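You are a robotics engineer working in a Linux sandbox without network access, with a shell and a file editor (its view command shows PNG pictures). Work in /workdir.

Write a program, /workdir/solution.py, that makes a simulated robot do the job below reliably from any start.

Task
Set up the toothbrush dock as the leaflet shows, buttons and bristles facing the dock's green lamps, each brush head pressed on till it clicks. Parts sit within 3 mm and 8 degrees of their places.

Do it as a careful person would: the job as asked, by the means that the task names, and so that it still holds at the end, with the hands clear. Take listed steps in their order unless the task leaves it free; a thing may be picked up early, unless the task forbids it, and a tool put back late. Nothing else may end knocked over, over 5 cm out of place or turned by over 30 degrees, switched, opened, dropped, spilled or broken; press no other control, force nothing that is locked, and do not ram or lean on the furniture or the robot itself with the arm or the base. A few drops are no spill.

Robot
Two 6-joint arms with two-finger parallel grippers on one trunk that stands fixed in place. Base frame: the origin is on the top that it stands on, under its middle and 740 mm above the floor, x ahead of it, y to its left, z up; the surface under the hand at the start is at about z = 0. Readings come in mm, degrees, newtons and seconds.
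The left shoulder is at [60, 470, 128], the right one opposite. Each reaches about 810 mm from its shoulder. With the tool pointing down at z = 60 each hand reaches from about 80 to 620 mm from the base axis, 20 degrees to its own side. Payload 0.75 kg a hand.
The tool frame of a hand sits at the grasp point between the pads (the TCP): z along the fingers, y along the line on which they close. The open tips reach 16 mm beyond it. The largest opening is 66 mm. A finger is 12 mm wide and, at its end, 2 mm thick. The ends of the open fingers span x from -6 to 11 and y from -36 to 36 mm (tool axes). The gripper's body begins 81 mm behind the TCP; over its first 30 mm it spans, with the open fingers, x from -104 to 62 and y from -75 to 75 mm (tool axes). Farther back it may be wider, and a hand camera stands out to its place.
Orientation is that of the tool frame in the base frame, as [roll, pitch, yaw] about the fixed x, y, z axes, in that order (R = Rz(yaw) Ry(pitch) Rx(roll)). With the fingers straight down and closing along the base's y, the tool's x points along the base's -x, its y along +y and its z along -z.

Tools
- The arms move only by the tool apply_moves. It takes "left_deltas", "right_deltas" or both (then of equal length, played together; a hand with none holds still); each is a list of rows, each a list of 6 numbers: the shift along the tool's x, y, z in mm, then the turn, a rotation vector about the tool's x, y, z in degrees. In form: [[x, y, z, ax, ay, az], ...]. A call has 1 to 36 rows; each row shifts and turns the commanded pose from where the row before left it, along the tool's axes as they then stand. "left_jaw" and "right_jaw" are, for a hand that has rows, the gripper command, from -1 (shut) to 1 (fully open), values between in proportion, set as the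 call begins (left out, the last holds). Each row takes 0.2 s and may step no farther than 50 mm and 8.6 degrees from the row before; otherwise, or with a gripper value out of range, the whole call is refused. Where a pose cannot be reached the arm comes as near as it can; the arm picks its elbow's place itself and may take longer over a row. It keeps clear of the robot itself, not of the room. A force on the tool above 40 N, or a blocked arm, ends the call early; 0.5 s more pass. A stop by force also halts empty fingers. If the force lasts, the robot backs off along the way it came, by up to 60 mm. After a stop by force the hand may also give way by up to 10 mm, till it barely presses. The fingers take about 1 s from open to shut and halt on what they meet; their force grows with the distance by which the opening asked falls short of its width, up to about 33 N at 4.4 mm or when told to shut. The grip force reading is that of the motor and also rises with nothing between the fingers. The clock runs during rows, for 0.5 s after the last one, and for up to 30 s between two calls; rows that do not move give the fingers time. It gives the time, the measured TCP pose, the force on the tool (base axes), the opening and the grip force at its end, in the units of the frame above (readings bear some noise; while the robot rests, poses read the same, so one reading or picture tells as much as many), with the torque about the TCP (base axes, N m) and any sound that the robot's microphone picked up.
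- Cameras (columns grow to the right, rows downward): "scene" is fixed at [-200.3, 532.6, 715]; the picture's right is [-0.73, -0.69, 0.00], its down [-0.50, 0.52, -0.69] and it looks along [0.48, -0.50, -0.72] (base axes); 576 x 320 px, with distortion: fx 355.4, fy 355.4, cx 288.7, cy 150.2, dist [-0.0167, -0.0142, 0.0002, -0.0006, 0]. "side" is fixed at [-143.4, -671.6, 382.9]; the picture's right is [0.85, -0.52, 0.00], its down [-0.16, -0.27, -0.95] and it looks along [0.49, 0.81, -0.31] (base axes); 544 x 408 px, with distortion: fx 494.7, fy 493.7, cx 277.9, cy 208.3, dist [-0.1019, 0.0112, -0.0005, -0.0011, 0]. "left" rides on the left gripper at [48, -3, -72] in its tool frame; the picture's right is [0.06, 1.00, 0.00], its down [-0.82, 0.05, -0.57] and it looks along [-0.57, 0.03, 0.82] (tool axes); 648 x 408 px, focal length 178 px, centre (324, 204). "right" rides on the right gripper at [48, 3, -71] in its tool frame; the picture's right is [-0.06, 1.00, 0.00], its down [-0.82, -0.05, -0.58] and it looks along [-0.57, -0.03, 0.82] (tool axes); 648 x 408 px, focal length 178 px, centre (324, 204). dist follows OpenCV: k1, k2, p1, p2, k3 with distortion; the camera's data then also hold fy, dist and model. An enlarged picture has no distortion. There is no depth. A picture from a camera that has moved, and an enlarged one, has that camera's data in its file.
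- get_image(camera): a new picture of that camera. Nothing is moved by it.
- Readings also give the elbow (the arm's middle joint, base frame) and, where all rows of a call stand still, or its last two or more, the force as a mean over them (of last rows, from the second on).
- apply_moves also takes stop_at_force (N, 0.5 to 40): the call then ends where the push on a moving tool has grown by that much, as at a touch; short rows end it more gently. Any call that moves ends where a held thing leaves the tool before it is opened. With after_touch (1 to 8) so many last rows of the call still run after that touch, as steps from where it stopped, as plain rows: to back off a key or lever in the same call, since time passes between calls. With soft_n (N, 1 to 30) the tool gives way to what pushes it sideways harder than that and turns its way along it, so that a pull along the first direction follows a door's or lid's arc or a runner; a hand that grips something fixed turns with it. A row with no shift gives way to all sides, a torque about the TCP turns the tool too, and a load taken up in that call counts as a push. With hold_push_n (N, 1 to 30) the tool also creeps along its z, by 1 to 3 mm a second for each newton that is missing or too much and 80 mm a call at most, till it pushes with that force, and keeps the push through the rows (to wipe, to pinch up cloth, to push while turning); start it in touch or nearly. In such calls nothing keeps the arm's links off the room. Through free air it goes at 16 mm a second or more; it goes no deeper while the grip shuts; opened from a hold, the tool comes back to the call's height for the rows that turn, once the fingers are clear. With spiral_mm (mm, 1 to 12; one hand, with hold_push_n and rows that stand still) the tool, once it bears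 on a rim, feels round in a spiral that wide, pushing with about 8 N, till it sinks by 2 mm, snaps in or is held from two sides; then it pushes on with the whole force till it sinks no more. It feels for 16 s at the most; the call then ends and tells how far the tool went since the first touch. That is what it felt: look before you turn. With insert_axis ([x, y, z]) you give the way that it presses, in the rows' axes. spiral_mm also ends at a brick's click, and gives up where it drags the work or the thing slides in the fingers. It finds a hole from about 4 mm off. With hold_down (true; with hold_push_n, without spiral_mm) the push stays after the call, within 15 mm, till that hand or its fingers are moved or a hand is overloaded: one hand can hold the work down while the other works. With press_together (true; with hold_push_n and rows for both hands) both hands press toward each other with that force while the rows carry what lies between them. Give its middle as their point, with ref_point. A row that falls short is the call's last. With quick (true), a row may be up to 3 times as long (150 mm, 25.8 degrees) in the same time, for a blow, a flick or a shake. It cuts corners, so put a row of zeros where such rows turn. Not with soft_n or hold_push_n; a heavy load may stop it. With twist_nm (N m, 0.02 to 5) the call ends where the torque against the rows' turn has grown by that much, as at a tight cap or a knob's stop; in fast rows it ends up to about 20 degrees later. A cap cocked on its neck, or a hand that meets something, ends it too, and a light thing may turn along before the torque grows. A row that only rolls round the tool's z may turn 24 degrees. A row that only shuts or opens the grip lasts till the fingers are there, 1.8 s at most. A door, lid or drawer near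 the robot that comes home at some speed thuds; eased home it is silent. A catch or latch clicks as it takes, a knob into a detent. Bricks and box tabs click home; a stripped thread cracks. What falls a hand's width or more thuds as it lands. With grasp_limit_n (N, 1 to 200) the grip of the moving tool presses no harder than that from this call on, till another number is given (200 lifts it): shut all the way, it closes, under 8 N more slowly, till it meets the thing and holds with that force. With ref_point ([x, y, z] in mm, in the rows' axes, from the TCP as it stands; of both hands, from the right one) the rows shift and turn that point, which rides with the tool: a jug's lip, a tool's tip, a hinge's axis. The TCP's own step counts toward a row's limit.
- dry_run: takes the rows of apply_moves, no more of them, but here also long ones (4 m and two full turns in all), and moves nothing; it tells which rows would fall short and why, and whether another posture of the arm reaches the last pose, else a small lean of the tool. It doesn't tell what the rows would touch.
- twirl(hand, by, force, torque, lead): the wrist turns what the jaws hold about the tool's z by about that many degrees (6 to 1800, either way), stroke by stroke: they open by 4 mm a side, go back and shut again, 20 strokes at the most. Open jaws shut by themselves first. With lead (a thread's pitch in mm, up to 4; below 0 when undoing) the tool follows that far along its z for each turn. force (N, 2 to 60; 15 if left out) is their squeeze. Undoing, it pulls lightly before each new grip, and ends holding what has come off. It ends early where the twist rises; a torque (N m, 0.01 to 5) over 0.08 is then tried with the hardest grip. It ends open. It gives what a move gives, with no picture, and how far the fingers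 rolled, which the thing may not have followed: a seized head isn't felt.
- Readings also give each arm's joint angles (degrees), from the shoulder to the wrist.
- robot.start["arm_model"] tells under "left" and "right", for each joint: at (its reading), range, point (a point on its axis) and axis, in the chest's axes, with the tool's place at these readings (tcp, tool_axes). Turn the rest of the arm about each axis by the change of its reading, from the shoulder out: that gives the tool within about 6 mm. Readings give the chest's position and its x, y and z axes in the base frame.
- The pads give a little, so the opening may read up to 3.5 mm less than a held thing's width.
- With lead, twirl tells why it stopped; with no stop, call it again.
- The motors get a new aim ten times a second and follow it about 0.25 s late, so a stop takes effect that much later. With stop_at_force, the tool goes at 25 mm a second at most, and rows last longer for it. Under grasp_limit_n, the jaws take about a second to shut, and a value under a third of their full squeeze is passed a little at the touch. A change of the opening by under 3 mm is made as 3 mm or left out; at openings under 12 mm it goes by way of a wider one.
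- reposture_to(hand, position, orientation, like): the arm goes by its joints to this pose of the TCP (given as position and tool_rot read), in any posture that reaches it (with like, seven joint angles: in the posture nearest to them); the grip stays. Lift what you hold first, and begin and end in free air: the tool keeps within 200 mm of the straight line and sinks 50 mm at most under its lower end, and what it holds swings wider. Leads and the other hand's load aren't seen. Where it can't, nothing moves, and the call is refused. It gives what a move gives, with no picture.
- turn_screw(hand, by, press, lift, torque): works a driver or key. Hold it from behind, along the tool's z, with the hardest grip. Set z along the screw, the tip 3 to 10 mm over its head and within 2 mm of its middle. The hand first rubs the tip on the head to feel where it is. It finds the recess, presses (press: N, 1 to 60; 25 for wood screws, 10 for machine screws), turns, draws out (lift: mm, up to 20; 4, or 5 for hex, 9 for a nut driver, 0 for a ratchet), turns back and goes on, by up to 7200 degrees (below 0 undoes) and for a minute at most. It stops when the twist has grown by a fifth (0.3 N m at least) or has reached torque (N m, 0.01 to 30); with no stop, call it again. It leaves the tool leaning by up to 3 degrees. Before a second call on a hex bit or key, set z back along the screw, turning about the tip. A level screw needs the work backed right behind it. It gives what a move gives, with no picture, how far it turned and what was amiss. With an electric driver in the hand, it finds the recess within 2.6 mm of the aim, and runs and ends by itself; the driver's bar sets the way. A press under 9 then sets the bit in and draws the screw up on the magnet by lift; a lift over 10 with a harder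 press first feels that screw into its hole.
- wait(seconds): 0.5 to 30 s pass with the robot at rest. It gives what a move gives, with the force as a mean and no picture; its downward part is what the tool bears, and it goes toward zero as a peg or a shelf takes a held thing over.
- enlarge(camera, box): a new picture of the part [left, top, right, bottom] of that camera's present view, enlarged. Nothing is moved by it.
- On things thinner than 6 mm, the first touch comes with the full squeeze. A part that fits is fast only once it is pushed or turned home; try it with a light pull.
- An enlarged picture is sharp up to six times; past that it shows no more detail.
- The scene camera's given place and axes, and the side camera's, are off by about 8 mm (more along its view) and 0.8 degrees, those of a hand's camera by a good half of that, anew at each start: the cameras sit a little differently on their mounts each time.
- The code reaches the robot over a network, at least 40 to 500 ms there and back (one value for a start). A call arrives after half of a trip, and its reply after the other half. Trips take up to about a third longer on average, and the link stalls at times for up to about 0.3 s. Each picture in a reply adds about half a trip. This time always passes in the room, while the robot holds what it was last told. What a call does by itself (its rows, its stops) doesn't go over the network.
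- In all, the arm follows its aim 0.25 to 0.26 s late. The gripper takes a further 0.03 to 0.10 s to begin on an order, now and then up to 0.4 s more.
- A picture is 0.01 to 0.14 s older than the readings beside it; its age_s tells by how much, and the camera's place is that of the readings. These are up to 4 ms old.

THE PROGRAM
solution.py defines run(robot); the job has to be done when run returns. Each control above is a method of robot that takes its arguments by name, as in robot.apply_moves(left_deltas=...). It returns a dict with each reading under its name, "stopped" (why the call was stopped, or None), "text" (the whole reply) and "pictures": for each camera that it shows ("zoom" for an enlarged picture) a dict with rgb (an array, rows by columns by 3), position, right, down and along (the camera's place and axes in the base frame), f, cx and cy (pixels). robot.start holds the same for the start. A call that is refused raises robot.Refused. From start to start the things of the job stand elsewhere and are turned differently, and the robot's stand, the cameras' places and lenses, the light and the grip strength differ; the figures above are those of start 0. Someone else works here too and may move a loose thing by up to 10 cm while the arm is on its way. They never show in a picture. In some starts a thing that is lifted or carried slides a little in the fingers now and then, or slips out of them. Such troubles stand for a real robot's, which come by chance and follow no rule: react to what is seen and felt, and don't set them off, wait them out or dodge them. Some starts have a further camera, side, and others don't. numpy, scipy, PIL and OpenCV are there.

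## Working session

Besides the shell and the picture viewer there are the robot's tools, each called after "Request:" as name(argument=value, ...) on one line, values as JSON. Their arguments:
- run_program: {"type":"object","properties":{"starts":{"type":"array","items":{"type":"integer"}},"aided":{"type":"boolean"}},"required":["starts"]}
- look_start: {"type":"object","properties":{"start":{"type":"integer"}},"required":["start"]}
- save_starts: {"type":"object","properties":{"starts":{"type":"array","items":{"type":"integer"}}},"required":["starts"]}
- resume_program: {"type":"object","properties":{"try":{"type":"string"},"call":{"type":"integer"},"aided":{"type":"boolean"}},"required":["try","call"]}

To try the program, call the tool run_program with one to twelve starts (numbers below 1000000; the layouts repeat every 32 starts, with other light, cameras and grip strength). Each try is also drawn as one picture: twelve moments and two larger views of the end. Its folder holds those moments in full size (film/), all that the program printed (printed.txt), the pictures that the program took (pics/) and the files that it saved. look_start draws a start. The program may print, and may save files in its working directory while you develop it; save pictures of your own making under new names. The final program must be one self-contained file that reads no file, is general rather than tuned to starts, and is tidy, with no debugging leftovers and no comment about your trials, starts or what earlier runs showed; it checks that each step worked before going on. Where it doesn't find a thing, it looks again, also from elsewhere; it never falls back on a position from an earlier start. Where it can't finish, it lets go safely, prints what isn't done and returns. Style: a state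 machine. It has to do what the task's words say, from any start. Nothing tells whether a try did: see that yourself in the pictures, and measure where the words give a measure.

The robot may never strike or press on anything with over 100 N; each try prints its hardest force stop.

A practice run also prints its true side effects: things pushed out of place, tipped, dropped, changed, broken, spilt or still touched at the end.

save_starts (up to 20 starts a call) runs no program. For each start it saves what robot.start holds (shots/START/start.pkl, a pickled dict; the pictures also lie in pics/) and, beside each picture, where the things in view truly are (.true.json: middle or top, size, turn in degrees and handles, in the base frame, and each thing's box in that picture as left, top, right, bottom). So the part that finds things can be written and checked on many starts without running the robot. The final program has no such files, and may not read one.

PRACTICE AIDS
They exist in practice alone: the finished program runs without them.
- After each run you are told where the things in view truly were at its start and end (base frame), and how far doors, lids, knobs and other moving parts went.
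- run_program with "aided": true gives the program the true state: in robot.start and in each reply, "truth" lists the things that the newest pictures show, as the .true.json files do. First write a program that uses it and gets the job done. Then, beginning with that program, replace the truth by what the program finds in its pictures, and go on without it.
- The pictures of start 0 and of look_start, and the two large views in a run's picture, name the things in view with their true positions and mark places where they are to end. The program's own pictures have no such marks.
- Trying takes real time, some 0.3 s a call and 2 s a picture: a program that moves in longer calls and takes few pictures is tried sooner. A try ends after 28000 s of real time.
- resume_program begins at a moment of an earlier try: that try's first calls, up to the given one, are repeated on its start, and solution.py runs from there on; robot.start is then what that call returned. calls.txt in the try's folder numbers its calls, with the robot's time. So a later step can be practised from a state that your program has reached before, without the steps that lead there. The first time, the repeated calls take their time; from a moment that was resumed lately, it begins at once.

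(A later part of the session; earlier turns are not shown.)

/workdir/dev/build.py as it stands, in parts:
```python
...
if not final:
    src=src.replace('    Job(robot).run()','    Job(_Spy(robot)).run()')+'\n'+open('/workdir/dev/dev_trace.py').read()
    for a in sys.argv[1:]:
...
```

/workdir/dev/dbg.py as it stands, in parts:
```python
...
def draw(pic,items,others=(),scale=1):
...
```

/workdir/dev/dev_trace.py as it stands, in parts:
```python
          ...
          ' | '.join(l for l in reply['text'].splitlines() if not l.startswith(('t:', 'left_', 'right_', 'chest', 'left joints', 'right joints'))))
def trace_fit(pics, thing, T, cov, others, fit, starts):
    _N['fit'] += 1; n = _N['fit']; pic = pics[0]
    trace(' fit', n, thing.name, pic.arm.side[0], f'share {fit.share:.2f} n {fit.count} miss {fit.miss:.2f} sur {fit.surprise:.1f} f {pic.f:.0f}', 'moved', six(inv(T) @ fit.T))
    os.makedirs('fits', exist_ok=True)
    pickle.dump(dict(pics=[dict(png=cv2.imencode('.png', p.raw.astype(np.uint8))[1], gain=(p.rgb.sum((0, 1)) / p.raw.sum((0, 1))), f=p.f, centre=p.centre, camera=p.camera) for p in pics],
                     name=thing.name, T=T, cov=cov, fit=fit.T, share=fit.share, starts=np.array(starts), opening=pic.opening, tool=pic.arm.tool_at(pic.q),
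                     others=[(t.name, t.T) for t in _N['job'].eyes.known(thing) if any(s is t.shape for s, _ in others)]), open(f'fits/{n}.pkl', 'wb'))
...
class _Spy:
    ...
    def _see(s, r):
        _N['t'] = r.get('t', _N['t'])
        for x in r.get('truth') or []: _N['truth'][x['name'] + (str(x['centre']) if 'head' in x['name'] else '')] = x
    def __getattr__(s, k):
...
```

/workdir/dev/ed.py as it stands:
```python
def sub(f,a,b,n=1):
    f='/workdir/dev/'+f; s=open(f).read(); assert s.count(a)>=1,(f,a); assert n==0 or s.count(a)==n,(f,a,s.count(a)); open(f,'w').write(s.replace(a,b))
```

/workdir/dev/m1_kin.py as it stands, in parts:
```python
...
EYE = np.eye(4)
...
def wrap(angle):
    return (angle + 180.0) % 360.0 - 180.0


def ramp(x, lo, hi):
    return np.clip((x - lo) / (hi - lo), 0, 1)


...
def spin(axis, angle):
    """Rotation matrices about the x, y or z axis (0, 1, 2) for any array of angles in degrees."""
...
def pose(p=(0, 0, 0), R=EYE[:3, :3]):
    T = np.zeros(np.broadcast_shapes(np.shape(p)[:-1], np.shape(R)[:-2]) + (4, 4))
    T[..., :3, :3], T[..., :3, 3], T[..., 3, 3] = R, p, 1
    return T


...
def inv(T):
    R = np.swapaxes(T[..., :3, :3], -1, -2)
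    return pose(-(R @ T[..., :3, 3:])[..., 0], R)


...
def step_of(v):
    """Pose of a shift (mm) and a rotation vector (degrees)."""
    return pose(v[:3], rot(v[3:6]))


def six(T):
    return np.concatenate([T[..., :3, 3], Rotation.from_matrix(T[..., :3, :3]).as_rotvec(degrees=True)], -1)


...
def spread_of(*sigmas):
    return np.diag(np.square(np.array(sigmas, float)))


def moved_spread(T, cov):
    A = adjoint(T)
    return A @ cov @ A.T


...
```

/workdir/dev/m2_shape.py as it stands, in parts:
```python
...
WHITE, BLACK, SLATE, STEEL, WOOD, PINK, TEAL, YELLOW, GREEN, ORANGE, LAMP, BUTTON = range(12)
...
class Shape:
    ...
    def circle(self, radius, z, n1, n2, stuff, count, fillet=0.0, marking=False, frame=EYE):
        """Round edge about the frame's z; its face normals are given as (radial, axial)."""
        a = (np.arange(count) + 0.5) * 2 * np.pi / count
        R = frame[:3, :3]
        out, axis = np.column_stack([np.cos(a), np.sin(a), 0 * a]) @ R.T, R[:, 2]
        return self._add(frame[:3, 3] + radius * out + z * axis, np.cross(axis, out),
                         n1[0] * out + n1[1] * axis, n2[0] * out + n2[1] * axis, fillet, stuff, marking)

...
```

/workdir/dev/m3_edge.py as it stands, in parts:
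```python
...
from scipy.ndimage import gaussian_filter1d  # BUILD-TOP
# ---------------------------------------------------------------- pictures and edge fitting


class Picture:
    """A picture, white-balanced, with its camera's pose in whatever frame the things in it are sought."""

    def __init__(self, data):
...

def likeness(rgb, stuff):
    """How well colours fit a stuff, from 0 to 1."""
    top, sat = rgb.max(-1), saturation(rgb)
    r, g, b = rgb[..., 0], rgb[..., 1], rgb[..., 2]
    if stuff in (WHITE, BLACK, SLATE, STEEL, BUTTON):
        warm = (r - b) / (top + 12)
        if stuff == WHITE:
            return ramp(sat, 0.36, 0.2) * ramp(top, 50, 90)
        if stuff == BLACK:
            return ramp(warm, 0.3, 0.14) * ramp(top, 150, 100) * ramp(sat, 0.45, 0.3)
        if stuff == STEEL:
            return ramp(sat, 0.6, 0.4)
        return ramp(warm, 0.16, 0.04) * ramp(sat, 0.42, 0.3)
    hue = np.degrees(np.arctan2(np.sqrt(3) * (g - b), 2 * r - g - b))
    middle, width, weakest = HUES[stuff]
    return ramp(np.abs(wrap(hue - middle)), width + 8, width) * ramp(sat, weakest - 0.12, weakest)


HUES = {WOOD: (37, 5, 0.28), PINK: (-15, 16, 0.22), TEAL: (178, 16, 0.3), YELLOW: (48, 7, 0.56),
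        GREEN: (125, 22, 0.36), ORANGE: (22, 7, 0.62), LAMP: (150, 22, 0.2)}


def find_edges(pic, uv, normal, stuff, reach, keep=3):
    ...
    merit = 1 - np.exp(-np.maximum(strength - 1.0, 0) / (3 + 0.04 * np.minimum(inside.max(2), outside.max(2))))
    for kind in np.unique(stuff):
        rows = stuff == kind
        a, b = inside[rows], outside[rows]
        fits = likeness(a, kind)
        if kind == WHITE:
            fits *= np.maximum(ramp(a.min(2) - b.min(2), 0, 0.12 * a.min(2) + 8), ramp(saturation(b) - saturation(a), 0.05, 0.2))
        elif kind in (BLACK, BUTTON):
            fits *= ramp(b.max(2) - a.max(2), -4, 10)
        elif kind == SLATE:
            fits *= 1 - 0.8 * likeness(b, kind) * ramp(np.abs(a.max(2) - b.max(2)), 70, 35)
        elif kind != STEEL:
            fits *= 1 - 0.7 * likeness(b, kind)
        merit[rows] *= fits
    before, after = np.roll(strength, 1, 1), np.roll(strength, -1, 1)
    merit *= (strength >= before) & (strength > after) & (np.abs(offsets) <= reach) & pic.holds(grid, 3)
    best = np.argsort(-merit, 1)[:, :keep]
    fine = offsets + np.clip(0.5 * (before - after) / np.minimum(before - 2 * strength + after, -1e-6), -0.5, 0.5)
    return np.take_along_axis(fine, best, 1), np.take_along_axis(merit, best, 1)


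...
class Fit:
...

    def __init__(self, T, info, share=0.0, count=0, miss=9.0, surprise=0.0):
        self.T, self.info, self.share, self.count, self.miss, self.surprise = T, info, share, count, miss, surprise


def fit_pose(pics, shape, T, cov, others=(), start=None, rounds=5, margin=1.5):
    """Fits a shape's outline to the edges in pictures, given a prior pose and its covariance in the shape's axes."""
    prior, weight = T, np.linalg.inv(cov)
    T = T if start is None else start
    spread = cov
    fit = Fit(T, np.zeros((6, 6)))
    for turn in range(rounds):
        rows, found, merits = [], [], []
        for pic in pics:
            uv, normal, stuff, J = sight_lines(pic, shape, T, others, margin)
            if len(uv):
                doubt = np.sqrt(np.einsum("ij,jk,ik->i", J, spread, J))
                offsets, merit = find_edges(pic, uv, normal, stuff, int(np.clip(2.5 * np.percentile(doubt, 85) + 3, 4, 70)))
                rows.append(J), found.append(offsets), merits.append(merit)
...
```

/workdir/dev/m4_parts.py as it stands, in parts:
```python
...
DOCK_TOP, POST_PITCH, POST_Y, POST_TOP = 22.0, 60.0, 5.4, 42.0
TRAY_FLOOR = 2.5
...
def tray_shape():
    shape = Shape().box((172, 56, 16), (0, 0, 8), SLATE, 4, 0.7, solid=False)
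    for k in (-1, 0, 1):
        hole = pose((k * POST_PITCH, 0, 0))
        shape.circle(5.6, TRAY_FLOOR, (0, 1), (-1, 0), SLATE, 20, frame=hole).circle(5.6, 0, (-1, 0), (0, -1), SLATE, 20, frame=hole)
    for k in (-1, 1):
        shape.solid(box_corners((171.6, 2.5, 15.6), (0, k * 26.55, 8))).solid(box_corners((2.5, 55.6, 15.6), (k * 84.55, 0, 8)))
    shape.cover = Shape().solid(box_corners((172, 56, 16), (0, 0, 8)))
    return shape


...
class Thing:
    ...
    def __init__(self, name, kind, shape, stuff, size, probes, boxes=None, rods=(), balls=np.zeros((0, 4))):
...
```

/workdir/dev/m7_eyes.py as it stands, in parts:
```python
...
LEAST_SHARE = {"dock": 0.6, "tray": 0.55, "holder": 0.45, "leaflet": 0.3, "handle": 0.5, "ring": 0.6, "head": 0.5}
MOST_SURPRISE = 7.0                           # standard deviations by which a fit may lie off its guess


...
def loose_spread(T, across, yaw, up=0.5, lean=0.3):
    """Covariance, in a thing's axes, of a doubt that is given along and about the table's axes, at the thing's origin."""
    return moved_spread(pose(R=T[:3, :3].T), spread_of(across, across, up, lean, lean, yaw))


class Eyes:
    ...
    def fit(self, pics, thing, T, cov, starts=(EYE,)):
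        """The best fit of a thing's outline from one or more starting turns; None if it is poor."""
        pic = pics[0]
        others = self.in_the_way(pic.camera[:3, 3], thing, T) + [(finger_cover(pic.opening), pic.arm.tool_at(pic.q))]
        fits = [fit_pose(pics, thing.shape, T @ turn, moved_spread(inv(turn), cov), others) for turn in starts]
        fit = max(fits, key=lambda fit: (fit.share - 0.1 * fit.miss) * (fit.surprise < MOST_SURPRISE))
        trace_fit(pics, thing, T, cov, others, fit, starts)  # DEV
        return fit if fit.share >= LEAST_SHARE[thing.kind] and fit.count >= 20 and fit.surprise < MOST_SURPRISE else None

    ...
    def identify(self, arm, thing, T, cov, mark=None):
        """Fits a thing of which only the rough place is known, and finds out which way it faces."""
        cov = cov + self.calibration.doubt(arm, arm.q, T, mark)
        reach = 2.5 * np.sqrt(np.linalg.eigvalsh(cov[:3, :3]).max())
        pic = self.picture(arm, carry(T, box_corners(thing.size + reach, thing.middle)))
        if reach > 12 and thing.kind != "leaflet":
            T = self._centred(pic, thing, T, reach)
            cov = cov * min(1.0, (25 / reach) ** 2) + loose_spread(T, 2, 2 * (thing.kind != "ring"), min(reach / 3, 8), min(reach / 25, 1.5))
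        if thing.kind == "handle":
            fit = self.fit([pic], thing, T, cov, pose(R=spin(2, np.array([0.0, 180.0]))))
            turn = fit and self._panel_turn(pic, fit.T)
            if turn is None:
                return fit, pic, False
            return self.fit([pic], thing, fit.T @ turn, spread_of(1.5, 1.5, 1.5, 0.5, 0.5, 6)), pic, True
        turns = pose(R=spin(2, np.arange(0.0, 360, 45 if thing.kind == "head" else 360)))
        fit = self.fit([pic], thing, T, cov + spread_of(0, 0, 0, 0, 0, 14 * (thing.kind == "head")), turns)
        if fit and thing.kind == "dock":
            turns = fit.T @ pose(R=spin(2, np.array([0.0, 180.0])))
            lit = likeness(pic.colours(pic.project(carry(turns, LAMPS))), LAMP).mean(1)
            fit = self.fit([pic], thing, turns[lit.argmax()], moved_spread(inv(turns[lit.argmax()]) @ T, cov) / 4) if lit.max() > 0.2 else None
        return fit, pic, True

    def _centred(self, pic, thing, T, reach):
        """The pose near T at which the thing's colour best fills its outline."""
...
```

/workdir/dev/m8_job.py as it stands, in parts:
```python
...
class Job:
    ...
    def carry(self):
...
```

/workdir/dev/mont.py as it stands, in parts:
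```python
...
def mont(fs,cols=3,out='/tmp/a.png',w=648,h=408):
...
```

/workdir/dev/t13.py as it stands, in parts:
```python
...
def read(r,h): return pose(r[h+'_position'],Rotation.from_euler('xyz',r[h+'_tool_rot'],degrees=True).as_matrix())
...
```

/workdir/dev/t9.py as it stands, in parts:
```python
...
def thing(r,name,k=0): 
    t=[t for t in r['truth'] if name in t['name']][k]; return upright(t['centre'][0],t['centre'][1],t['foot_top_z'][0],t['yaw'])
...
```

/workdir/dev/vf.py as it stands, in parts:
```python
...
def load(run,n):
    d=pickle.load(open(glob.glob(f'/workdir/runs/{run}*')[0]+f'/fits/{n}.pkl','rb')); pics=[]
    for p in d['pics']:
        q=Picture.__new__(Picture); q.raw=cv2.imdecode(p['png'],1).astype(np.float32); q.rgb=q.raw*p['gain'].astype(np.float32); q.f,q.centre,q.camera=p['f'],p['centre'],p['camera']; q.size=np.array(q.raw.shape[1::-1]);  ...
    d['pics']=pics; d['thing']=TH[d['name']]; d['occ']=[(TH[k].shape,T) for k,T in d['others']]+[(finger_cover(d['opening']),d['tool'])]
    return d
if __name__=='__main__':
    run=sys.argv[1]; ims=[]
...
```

View /tmp/a.png

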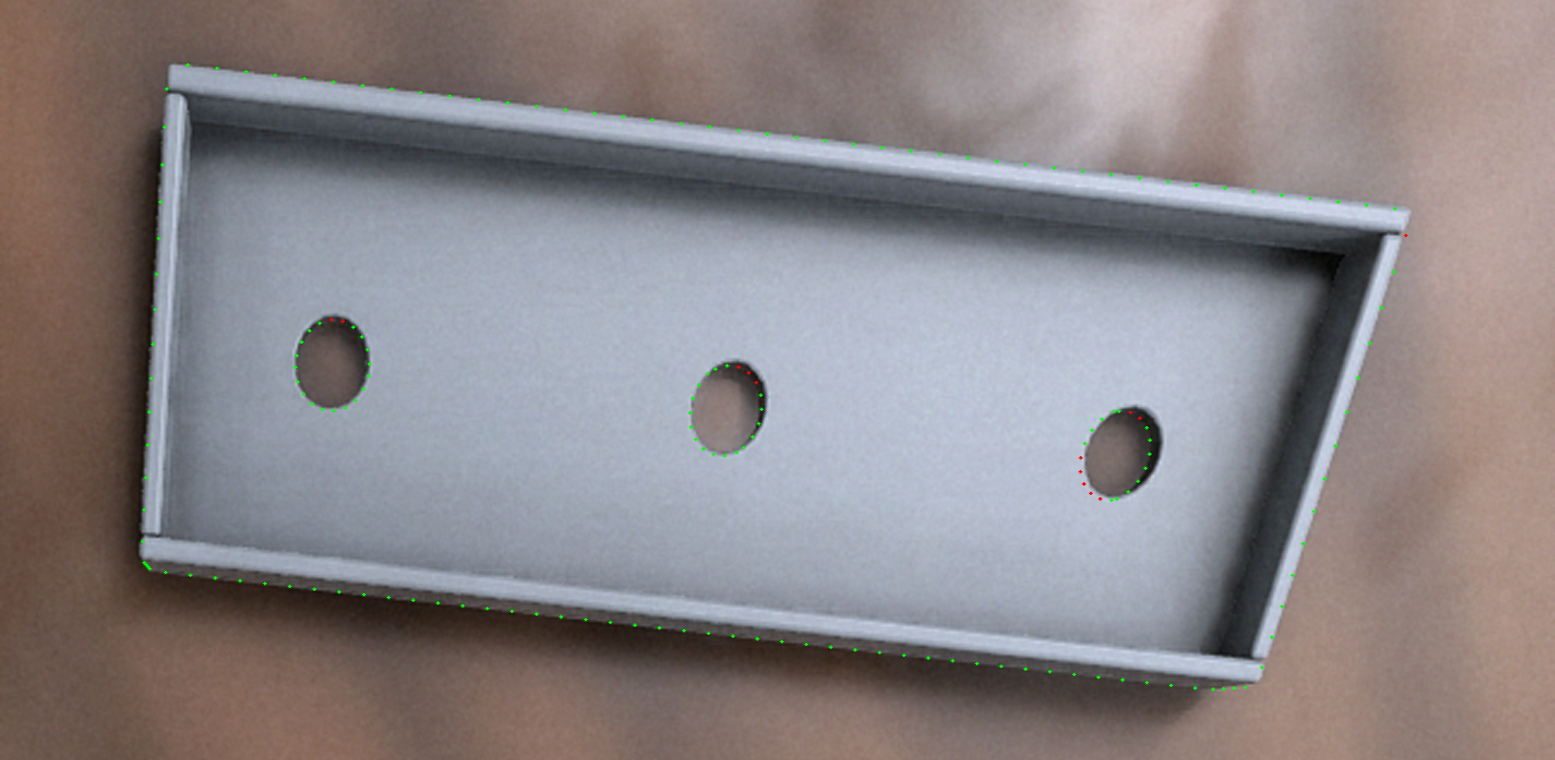

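```bash
cd /workdir/dev; python3 - <<'E'
from ed import sub
sub('m4_parts.py','''        hole = pose((k * POST_PITCH, 0, 0))
        shape.circle(5.6, TRAY_FLOOR, (0, 1), (-1, 0), SLATE, 20, frame=hole).circle(5.6, 0, (-1, 0), (0, -1), SLATE, 20, frame=hole)
''','''        shape.circle(5.6, TRAY_FLOOR, (0, 1), (-1, 0), SLATE, 28, marking=True, frame=pose((k * POST_PITCH, 0, 0)))
''')
sub('m3_edge.py','''    hue = np.degrees(np.arctan2(np.sqrt(3) * (g - b), 2 * r - g - b))
    middle, width, weakest = HUES[stuff]
    return ramp(np.abs(wrap(hue - middle)), width + 8, width) * ramp(sat, weakest - 0.12, weakest)


HUES = {WOOD: (37, 5, 0.28), PINK: (-15, 16, 0.22), TEAL: (178, 16, 0.3), YELLOW: (48, 7, 0.56),
        GREEN: (125, 22, 0.36), ORANGE: (22, 7, 0.62), LAMP: (150, 22, 0.2)}
''','''    weakest = HUES[stuff][2]
    return hue_match(rgb, stuff) * ramp(vividness(rgb), weakest - 0.12, weakest)
''')
sub('m3_edge.py','''def likeness(rgb, stuff):''','''def vividness(rgb):
    """Saturation that stays high where a bright colour is washed out by glare."""
    return np.ptp(rgb, axis=-1) / np.minimum(rgb.max(-1) + 12, 165)


def hue_match(rgb, stuff):
    r, g, b = np.moveaxis(rgb, -1, 0)
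    middle, width, _ = HUES[stuff]
    return ramp(np.abs(wrap(np.degrees(np.arctan2(np.sqrt(3) * (g - b), 2 * r - g - b)) - middle)), width + 8, width)


def likeness(rgb, stuff):''')
sub('m3_edge.py','''    r, g, b = rgb[..., 0], rgb[..., 1], rgb[..., 2]
    if stuff in (WHITE, BLACK, SLATE, STEEL, BUTTON):
        warm = (r - b) / (top + 12)
''','''    if stuff not in HUES:
        warm = (rgb[..., 0] - rgb[..., 2]) / (top + 12)
''')
sub('m3_edge.py','''# ---------------------------------------------------------------- pictures and edge fitting

''','''# ---------------------------------------------------------------- pictures and edge fitting

HUES = {WOOD: (37, 5, 0.28), PINK: (-15, 16, 0.22), TEAL: (178, 16, 0.3), YELLOW: (49, 7, 0.52),   # hue, its range, least vividness
        GREEN: (125, 22, 0.36), ORANGE: (22, 7, 0.62), LAMP: (150, 22, 0.2)}

''')
sub('m3_edge.py','''            fits *= ramp(b.max(2) - a.max(2), -4, 10)
''','''            fits = np.maximum(fits * ramp(b.max(2) - a.max(2), -4, 10), ramp(b.max(2) / (a.max(2) + 5), 1.35, 1.8) * ramp(a.max(2), 125, 95))
''')
sub('m3_edge.py','''            fits *= 1 - 0.7 * likeness(b, kind)
''','''            paler = ramp(vividness(a) - vividness(b), 0.02, 0.16)
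            fits = hue_match(a, kind) * ramp(vividness(a) / HUES[kind][2], 0.5, 0.8) * np.maximum(paler, 1 - 0.8 * hue_match(b, kind))
''')
sub('m3_edge.py','''    T = T if start is None else start
    spread = cov
''','''    T, spread = (T, cov) if start is None else (start, cov / 5)
''')
sub('m7_eyes.py','''        fits = [fit_pose(pics, thing.shape, T @ turn, moved_spread(inv(turn), cov), others) for turn in starts]
        fit = max(fits, key=lambda fit: (fit.share - 0.1 * fit.miss) * (fit.surprise < MOST_SURPRISE))
''','''        fit = best_fit(pics, thing.shape, [(T @ start, moved_spread(pose(R=start[:3, :3].T), cov)) for start in starts], others)
''')
sub('m7_eyes.py',''' and fit.count >= 20 and fit.surprise < MOST_SURPRISE else None''',''' and fit.count >= 20 else None''')
sub('m7_eyes.py','''MOST_SURPRISE = 7.0                           # standard deviations by which a fit may lie off its guess
''','')
sub('m3_edge.py','''    def __init__(self, T, info, share=0.0, count=0, miss=9.0, surprise=0.0):
        self.T, self.info, self.share, self.count, self.miss, self.surprise = T, info, share, count, miss, surprise
''','''    def __init__(self, T, info, share=0.0, count=0, miss=9.0, surprise=0.0):
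        self.T, self.info, self.count, self.miss, self.surprise = T, info, count, miss, surprise
        self.share = share if surprise < MOST_SURPRISE else 0.0
        self.merit = self.share - 0.15 * miss - 0.004 * surprise ** 2
''')
sub('m3_edge.py','''ORANGE: (22, 7, 0.62), LAMP: (150, 22, 0.2)}
''','''ORANGE: (22, 7, 0.62), LAMP: (150, 22, 0.2)}
MOST_SURPRISE = 7.0   # standard deviations by which a fit may lie off its guess
''')
s=open('m3_edge.py').read().rstrip()+'''


def best_fit(pics, shape, priors, others):
    """The best fit from several prior poses; while it is poor, it is begun again from scattered poses."""
    fit, (T, cov) = max(((fit_pose(pics, shape, *prior, others), prior) for prior in priors), key=lambda pair: pair[0].merit)
    steps = np.random.default_rng(0).multivariate_normal(np.zeros(6), cov, 4)
    for step in np.vstack([steps, -steps]):
        if fit.share > 0.88:
            break
        fit = max(fit, fit_pose(pics, shape, T, cov, others, T @ step_of(step)), key=lambda fit: fit.merit)
    return fit
'''
open('m3_edge.py','w').write(s)
sub('m7_eyes.py','''        if reach > 12 and thing.kind != "leaflet":
            T = self._centred(pic, thing, T, reach)
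            cov = cov * min(1.0, (25 / reach) ** 2) + loose_spread(T, 2, 2 * (thing.kind != "ring"), min(reach / 3, 8), min(reach / 25, 1.5))
        if thing.kind == "handle":
            fit = self.fit([pic], thing, T, cov, pose(R=spin(2, np.array([0.0, 180.0]))))
''','''        places = [EYE]
        if reach > 10 and thing.kind != "leaflet":
            places.append(inv(T) @ self._centred(pic, thing, T, reach))
            cov = cov * min(1.0, (25 / reach) ** 2) + loose_spread(T, 2, 2 * (thing.kind != "ring"), min(reach / 5, 8), min(reach / 25, 1.5))
        turns = pose(R=spin(2, np.arange(0.0, 360, {"head": 60, "handle": 180}.get(thing.kind, 360))))
        fit = self.fit([pic], thing, T, cov + spread_of(0, 0, 0, 0, 0, 18 * (thing.kind == "head")), [place @ turn for place in places for turn in turns])
        if thing.kind == "handle":
''')
sub('m7_eyes.py','''        turns = pose(R=spin(2, np.arange(0.0, 360, 45 if thing.kind == "head" else 360)))
        fit = self.fit([pic], thing, T, cov + spread_of(0, 0, 0, 0, 0, 14 * (thing.kind == "head")), turns)
''','')
sub('m7_eyes.py','''moved_spread(inv(turns[lit.argmax()]) @ T, cov) / 4)''','''loose_spread(T, 1, 0.5, 1, 0.5))''')
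E
cat > rf.py <<'E'
import sys,time
from vf import *
def refit(d):
    return best_fit(d['pics'],d['thing'].shape,[(d['T']@s,moved_spread(pose(R=s[:3,:3].T),d['cov'])) for s in d['starts']],d['occ'])
if __name__=='__main__':
    run=sys.argv[1]; ims=[]; show='-v' in sys.argv
    for a in [a for a in sys.argv[2:] if a!='-v']:
        d=load(run,a); t=time.time(); f=refit(d)
        print(a,d['name'],f"old {d['share']:.2f} new {f.share:.2f} n {f.count} miss {f.miss:.2f} sur {f.surprise:.1f}",six(inv(d['fit'])@f.T),f'{time.time()-t:.2f}s')
        if show:
            im=draw(d['pics'][0],[(d['thing'].shape,f.T)],d['occ']); cv2.putText(im,f"{a} {d['name']} {f.share:.2f}",(20,20),0,.6,(255,255,0),2); ims.append(im)
    if show:
        c=min(len(ims),3) if len(ims)!=4 else 2; w=648 if len(ims)<=4 else 520
        mont(ims,c,w=w,h=w*408//648)
E
python3 rf.py 015 1 9 $(seq 17 35)
```

```text
1 dock old 0.61 new 0.61 n 134 miss 0.09 sur 0.8 [-0.    0.    0.    0.01  0.   -0.  ] 0.23s
9 dock old 1.00 new 1.00 n 218 miss 0.20 sur 1.8 [-0.  0. -0.  0.  0.  0.] 0.03s
17 leaflet old 0.58 new 0.60 n 62 miss 0.28 sur 2.5 [-0.31 -0.04 -0.92 -0.42 -0.05  0.01] 0.16s
18 peg board old 0.88 new 0.88 n 99 miss 0.17 sur 1.7 [-0.  0. -0.  0.  0.  0.] 0.03s
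19 handle block old 0.75 new 0.75 n 105 miss 0.12 sur 1.4 [ 0.01 -0.   -0.01  0.02  0.02 -0.01] 0.20s
20 drip tray old 0.92 new 0.97 n 200 miss 0.53 sur 2.8 [ 0.05  0.02  0.24  0.38 -0.28 -0.01] 0.03s
21 black handle old 0.72 new 0.88 n 164 miss 0.30 sur 2.0 [-0.02  0.07  0.07  0.03  0.03 -0.37] 0.36s
22 black handle old 0.52 new 0.84 n 150 miss 0.27 sur 2.3 [ 0.11 -0.09 -2.   -2.01 -1.05  0.  ] 0.26s
23 black handle old 0.51 new 0.77 n 165 miss 0.58 sur 3.0 [-6.27 -0.09  0.06  0.44 -0.85  1.81] 0.31s
24 black handle old 0.56 new 0.64 n 132 miss 0.73 sur 3.3 [-2.16 -0.57  1.44  0.17  0.18  2.67] 0.20s
25 pink handle old 0.88 new 0.88 n 160 miss 0.39 sur 0.8 [  0.06  -0.15   0.06  -0.03   0.06 166.  ] 0.36s
26 pink handle old 0.89 new 0.89 n 208 miss 0.40 sur 0.0 [ 0.  0. -0. -0. -0. -0.] 0.02s
27 teal handle old 0.80 new 0.82 n 192 miss 0.35 sur 2.5 [ 0.01  0.01 -0.01  0.   -0.    0.01] 0.43s
28 teal handle old 0.79 new 0.83 n 193 miss 0.35 sur 0.1 [ 0.04 -0.07  0.11 -0.   -0.    0.03] 0.18s
29 green ring old 0.86 new 0.87 n 55 miss 0.35 sur 2.2 [-0.01  0.04 -0.06  0.04 -0.02 -0.01] 0.14s
30 yellow ring old 0.31 new 0.91 n 58 miss 0.28 sur 2.2 [ 0.81 -0.58  9.04  1.14  1.77 -0.13] 0.02s
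31 yellow ring old 0.97 new 0.97 n 61 miss 0.28 sur 2.2 [-0.   -0.   -0.    0.    0.02 -0.  ] 0.02s
32 orange ring old 0.73 new 0.95 n 60 miss 0.28 sur 2.2 [ 0.06 -0.13  0.35  0.37  0.23 -0.01] 0.02s
33 brush head 1 old 1.00 new 0.99 n 79 miss 0.27 sur 0.7 [-0.01  0.   -0.02  0.    0.    0.01] 0.22s
34 brush head 2 old 0.99 new 0.99 n 88 miss 0.26 sur 0.9 [-0.  0. -0. -0.  0. -0.] 0.27s
35 brush head 3 old 0.99 new 0.99 n 81 miss 0.31 sur 1.0 [-0.   -0.    0.   -0.    0.   -0.01] 0.28s
```

```bash
cd /workdir/dev; python3 - <<'E'
from ed import sub
sub('dev_trace.py',"""'moved', six(inv(T) @ fit.T))""","""'moved', six(inv(T) @ fit.T), _true(thing, fit.T))""")
sub('dev_trace.py','''def trace_fit(''','''def _true(t, T):
    c = carry(T, t.middle); tr = [x for x in _N.get('now') or [] if all(w in x['name'] for w in t.name.split()[:2])]
    if not tr: return ''
    x = min(tr, key=lambda x: np.linalg.norm(x['centre'] - c))
    return f"true {np.round(x['centre'], 1).tolist()} {x['yaw']:.0f}" + ''.join(f' {k}={v}' for k, v in x.items() if k not in ('name', 'centre', 'yaw', 'box', 'size'))
def trace_fit(''')
sub('dev_trace.py',"""        _N['t'] = r.get('t', _N['t'])
""","""        _N['t'] = r.get('t', _N['t']); _N['now'] = r.get('truth')
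""")
E
python3 build.py; cat > lg.sh <<'E'
#!/bin/bash
# lg.sh RUN [from-call] [to-call] [mv]
f=$(ls -d /workdir/runs/$1*|head -1)/log.txt
awk -v a=${2:-0} -v b=${3:-99999} -v mv=${4:-0} '{n=substr($1,2)+0; if(n>=a&&n<=b&&(mv||$3!="mv"))print}' $f | sed 's/  */ /g; s/\[ /[/g; s/ \]/]/g' | cut -c1-${W:-170}
E
chmod +x lg.sh
```

```text
1950 lines
```

Request:
run_program(starts=[0], aided=true)

```text
start 0: the program ran to its end; ended at 379 s after 198 calls; force stops 0; side effects: tb tray is still touched; picture: runs/016_start0/film.png
truly, at the start (base frame, mm): toothbrush dock middle [295.0, 64.0, 21.0], turned -103.0 degrees; drip tray middle [89.0, 240.0, 8.0], turned 147.0 degrees; pink toothbrush handle middle [293.0, 256.0, 93.0], turned -81.0 degrees; yellow name ring middle [64.0, -146.0, 5.0], turned 52.0 degrees; black toothbrush handle middle [305.0, 386.0, 93.0], turned -117.0 degrees; green name ring middle [212.0, -292.0, 5.0], turned 86.0 degrees; teal toothbrush handle middle [299.0, 321.0, 93.0], turned -87.0 degrees; orange name ring middle [105.0, -25.0, 5.0], turned -150.0 degrees; brush head middle [309.0, -103.0, 50.0], turned -120.0 degrees; brush head middle [282.0, -151.0, 50.0], turned -120.0 degrees; brush head middle [255.0, -199.0, 50.0], turned -120.0 degrees; leaflet middle [530.0, -45.0, 133.0], turned -76.0 degrees; peg board middle [284.0, -152.0, 14.0], turned -120.0 degrees; handle block middle [299.0, 321.0, 12.0], turned -95.0 degrees
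truly, at the end (base frame, mm): toothbrush dock middle [295.0, 64.0, 21.0], turned -103.0 degrees; drip tray middle [219.0, 473.0, 276.0], turned -179.0 degrees; pink toothbrush handle middle [293.0, 256.0, 93.0], turned -81.0 degrees; yellow name ring middle [64.0, -146.0, 5.0], turned 52.0 degrees; black toothbrush handle middle [305.0, 386.0, 93.0], turned -117.0 degrees; green name ring middle [212.0, -292.0, 5.0], turned 86.0 degrees; teal toothbrush handle middle [299.0, 321.0, 93.0], turned -87.0 degrees; orange name ring middle [105.0, -25.0, 5.0], turned -150.0 degrees; brush head middle [309.0, -103.0, 50.0], turned -120.0 degrees; brush head middle [282.0, -151.0, 50.0], turned -120.0 degrees; brush head middle [255.0, -199.0, 50.0], turned -120.0 degrees; handle block middle [299.0, 321.0, 12.0], turned -95.0 degrees; peg board middle [284.0, -152.0, 14.0], turned -120.0 degrees
Not in place: drip tray, black handle, pink handle, teal handle, green ring, yellow ring, orange ring, brush head 1, brush head 2, brush head 3
```

```bash
cd /workdir/dev; W=200 ./lg.sh 016 80 125 1 | grep -v "survey\|resid\|errors\|guess"
```

```text
[80 t168] mv r 3 [184. -176. 160.] err [-0.07 0.4 0.08 -0.09 0.39 -0.19] F [-0. 3. 1.] w 66.0 
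[81 t168] fit 34 brush head 3 r share 0.99 n 82 miss 0.28 sur 0.6 f 914 moved [1.22 0.31 0.96 0.56 -0.02 179.23] true [255.0, -199.0, 50.0] -120 tilt=0 foot_top_z=[12.0, 88.0]
[81 t168] STATE CHOOSE real 61 cpu 17
[81 t168] PLAN drip tray left cost 14.8 lean 10 q [-73. 0. 135. -8. 53. -36.] spot None
[81 t168] STATE PICK drip tray real 61 cpu 17
[82 t176] mv r 33 [247. -472. 301.] err [1.12 0.6 -0.22 -0.59 -0.29 0.95] F [0. -1. -1.] w 66.0 
[83 t180] mv l 14 [111. 227. 61.] err [-0.22 -0.63 -0.12 -0.35 0.02 0.34] F [1. -1. 1.] w 65.8 
[84 t180] fit 35 drip tray l share 0.96 n 164 miss 0.59 sur 0.7 f 284 moved [-0.22 0.87 -0.87 0.07 -0. -0.05] true [89.0, 240.0, 8.0] 147 tilt=0 foot_top_z=[0.0, 16.0]
[85 t182] mv l 4 [110. 227. 27.] err [-0.16 -0.01 -0.41 -0.22 0.02 -0.] F [-0. 0. 1.] w 65.8 
[86 t184] mv l 4 [109. 225. 18.] err [-0.08 -0.09 -0.02 0.03 -0.25 -0.15] F [0. -1. 1.] w 65.8 
[86 t184] settle [-0.11 1.14 -0.32 0.31 0.16 -0.07] [-0.08 -0.09 -0.02 0.03 -0.25 -0.15]
[87 t185] mv l 5 [109. 224. 18.] err [0.06 -0.17 0.02 0.04 0.16 -0.02] F [1. -1. 1.] w 65.8 
[87 t185] settle [-0.24 -0.46 -0.71 -0.02 0.02 -0.04] [0.06 -0.17 0.02 0.04 0.16 -0.02]
[88 t185] fit 36 drip tray l share 0.95 n 126 miss 0.45 sur 0.9 f 243 moved [-0.42 0.09 -0.67 -0.11 0.32 -0.07] true [89.0, 240.0, 8.0] 147 tilt=0 foot_top_z=[0.0, 16.0]
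[88 t185] grasp off [0.22 -0.35 0.22 0.14 0.32 -0.01]
[89 t188] mv l 5 [110. 223. 18.] err [0.08 -0.19 -0.01 -0.02 0.3 0.02] F [-1. 2. 7.] w 55.2 
[89 t188] grip 55.2 56.0
[90 t190] mv l 6 [110. 225. 67.] err [0.15 0.09 -0.07 -0.36 -0.1 0.37] F [0. -0. -2.] w 55.2 
[91 t190] fit 37 drip tray l share 0.92 n 113 miss 0.53 sur 0.4 f 236 moved [-0.08 -0.17 -0.44 0.03 0.14 -0.13] true [89.0, 242.0, 57.0] 147 tilt=0 foot_top_z=[49.0, 65.0]
[91 t190] STATE CARRY drip tray real 67 cpu 17
[92 t194] mv l 17 [304. 85. 86.] err [-0.09 -0.37 -0.22 0.74 0.08 -0.4] F [-1. 3. -1.] w 55.2 
[92 t194] STATE ALIGN drip tray real 68 cpu 17
[93 t194] fit 38 drip tray l share 0.92 n 115 miss 0.59 sur 1.2 f 236 moved [-1.09 -0.04 -1.32 -0.13 1.83 0.16] true [298.0, 62.0, 76.0] -103 tilt=2 foot_top_z=[65.0, 87.0]
[94 t194] fit 39 dock l share 0.00 n 0 miss 9.00 sur 0.0 f 285 moved [0. 0. 0. 0. 0. 0.] true [295.0, 64.0, 21.0] -103 tilt=0 foot_top_z=[0.0, 42.0]
[95 t194] fit 40 dock l share 0.00 n 0 miss 9.00 sur 0.0 f 285 moved [0. 0. 0. 0. 0. 0.] true [295.0, 64.0, 21.0] -103 tilt=0 foot_top_z=[0.0, 42.0]
[95 t194] LOST dock
[95 t194] STATE RECOVER drip tray real 69 cpu 17
[96 t196] mv l 2 [304. 85. 86.] err [0. -0.06 0.15 -0.19 -0.2 0.1] F [-1. 1. -1.] w 55.2 
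[97 t198] mv l 6 [303. 86. 132.] err [0.07 -0.16 -0.08 -0.25 -0.44 0.12] F [0. -0. -2.] w 55.2 
[97 t198] STATE SURVEY drip tray real 70 cpu 17
[98 t204] mv l 22 [247. 473. 298.] err [-2.1 0.82 -0.86 1.24 0.42 -1.65] F [2. -0. 1.] w 55.2 
[99 t206] mv r 9 [291. -228. 316.] err [0.06 -0.6 -0.05 -0.28 -0.03 0.19] F [-2. -1. -2.] w 66.0 
[101 t208] mv r 5 [225. -271. 307.] err [0.21 0.28 0.07 -0.06 -0.02 0.39] F [3. 1. 1.] w 66.0 
[103 t211] mv r 7 [333. -240. 317.] err [0.24 -0.59 0.09 0.18 -0.09 0.28] F [-2. -0. -1.] w 66.0 
[105 t213] mv r 4 [258. -222. 282.] err [-0.24 0.16 -0.01 0.18 0.36 -0.39] F [2. 2. 1.] w 66.0 
[106 t213] fit 41 dock r share 0.41 n 48 miss 0.10 sur 1.2 f 624 moved [13.88 -1.02 1.04 0.01 -0.26 -1.42] true [295.0, 64.0, 21.0] -103 tilt=0 foot_top_z=[0.0, 42.0]
[107 t215] mv r 6 [284. -228. 235.] err [0.05 -0.4 0.14 -0.06 -0.39 -0.08] F [-2. -1. -3.] w 66.0 
[108 t215] fit 42 dock r share 0.51 n 71 miss 0.08 sur 1.7 f 622 moved [10.03 -0.6 1.71 0.06 -0.09 -1.4] true [295.0, 64.0, 21.0] -103 tilt=0 foot_top_z=[0.0, 42.0]
[109 t218] mv r 8 [200. -160. 289.] err [-0.23 -0.42 0.31 0.43 -0.4 -0.07] F [-1. -2. -0.] w 66.0 
[111 t222] mv r 12 [328. -401. 320.] err [0.9 0.6 -0.7 -1.11 0.28 0.57] F [3. 0. 1.] w 66.0 
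[113 t227] mv r 19 [330. -139. 307.] err [0.01 -0.64 0.44 -0.03 -0.65 0.31] F [-2. -3. -2.] w 66.0 
[115 t230] mv r 6 [265. -189. 280.] err [-0.03 0.47 -0.61 0.28 0.86 -0.33] F [2. 3. 1.] w 66.0 
[116 t230] fit 43 dock r share 0.92 n 79 miss 0.06 sur 1.6 f 618 moved [23.24 -3.01 0.84 0.02 0.26 -1.41] true [295.0, 64.0, 21.0] -103 tilt=0 foot_top_z=[0.0, 42.0]
[116 t230] fit 44 dock r share 1.00 n 163 miss 0.16 sur 0.6 f 618 moved [-0.01 -0.02 -0.21 -0.26 0. 0.] true [295.0, 64.0, 21.0] -103 tilt=0 foot_top_z=[0.0, 42.0]
[116 t230] STATE CARRY drip tray real 85 cpu 19
[117 t233] mv r 10 [247. -470. 300.] err [0.78 0.6 -0.34 -0.69 -0.15 0.58] F [1. 0. 1.] w 66.0 
[118 t238] mv l 23 [307. 84. 87.] err [-0.12 -0.61 0.37 0.2 -0.08 -0.32] F [-0. -0. 0.] w 55.2 
[118 t238] STATE ALIGN drip tray real 88 cpu 19
[119 t238] fit 45 drip tray l share 0.90 n 112 miss 0.56 sur 0.2 f 235 moved [0.08 -0. -0.02 -0.11 0.2 -0.03] true [302.0, 61.0, 78.0] -103 tilt=1 foot_top_z=[69.0, 86.0]
[120 t238] fit 46 dock l share 0.00 n 0 miss 9.00 sur 0.0 f 282 moved [0. 0. 0. 0. 0. 0.] true [295.0, 64.0, 21.0] -103 tilt=0 foot_top_z=[0.0, 42.0]
[121 t238] fit 47 dock l share 0.00 n 0 miss 9.00 sur 0.0 f 282 moved [0. 0. 0. 0. 0. 0.] true [295.0, 64.0, 21.0] -103 tilt=0 foot_top_z=[0.0, 42.0]
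[121 t238] LOST dock
[121 t238] STATE RECOVER drip tray real 89 cpu 19
[122 t240] mv l 2 [307. 85. 87.] err [0.03 -0.02 -0.04 -0.25 -0.13 0.43] F [-2. 2. -0.] w 55.2 
[123 t242] mv l 6 [308. 85. 131.] err [0.04 -0.47 0.1 -0.54 -0.44 0.46] F [-0. -0. -3.] w 55.2 
[123 t242] STATE SURVEY drip tray real 90 cpu 19
[124 t248] mv l 22 [246. 472. 299.] err [-1.98 1.08 -0.88 1.24 0.29 -1.43] F [2. -0. 0.] w 55.0 
[125 t250] mv r 9 [291. -230. 316.] err [0.13 -0.52 -0.15 -0.2 -0.18 0.18] F [-1. -1. -3.] w 66.0 
```

```bash
cd /workdir/dev; python3 vf.py 016 36 38 39r 43
```

```text
(no output)
```

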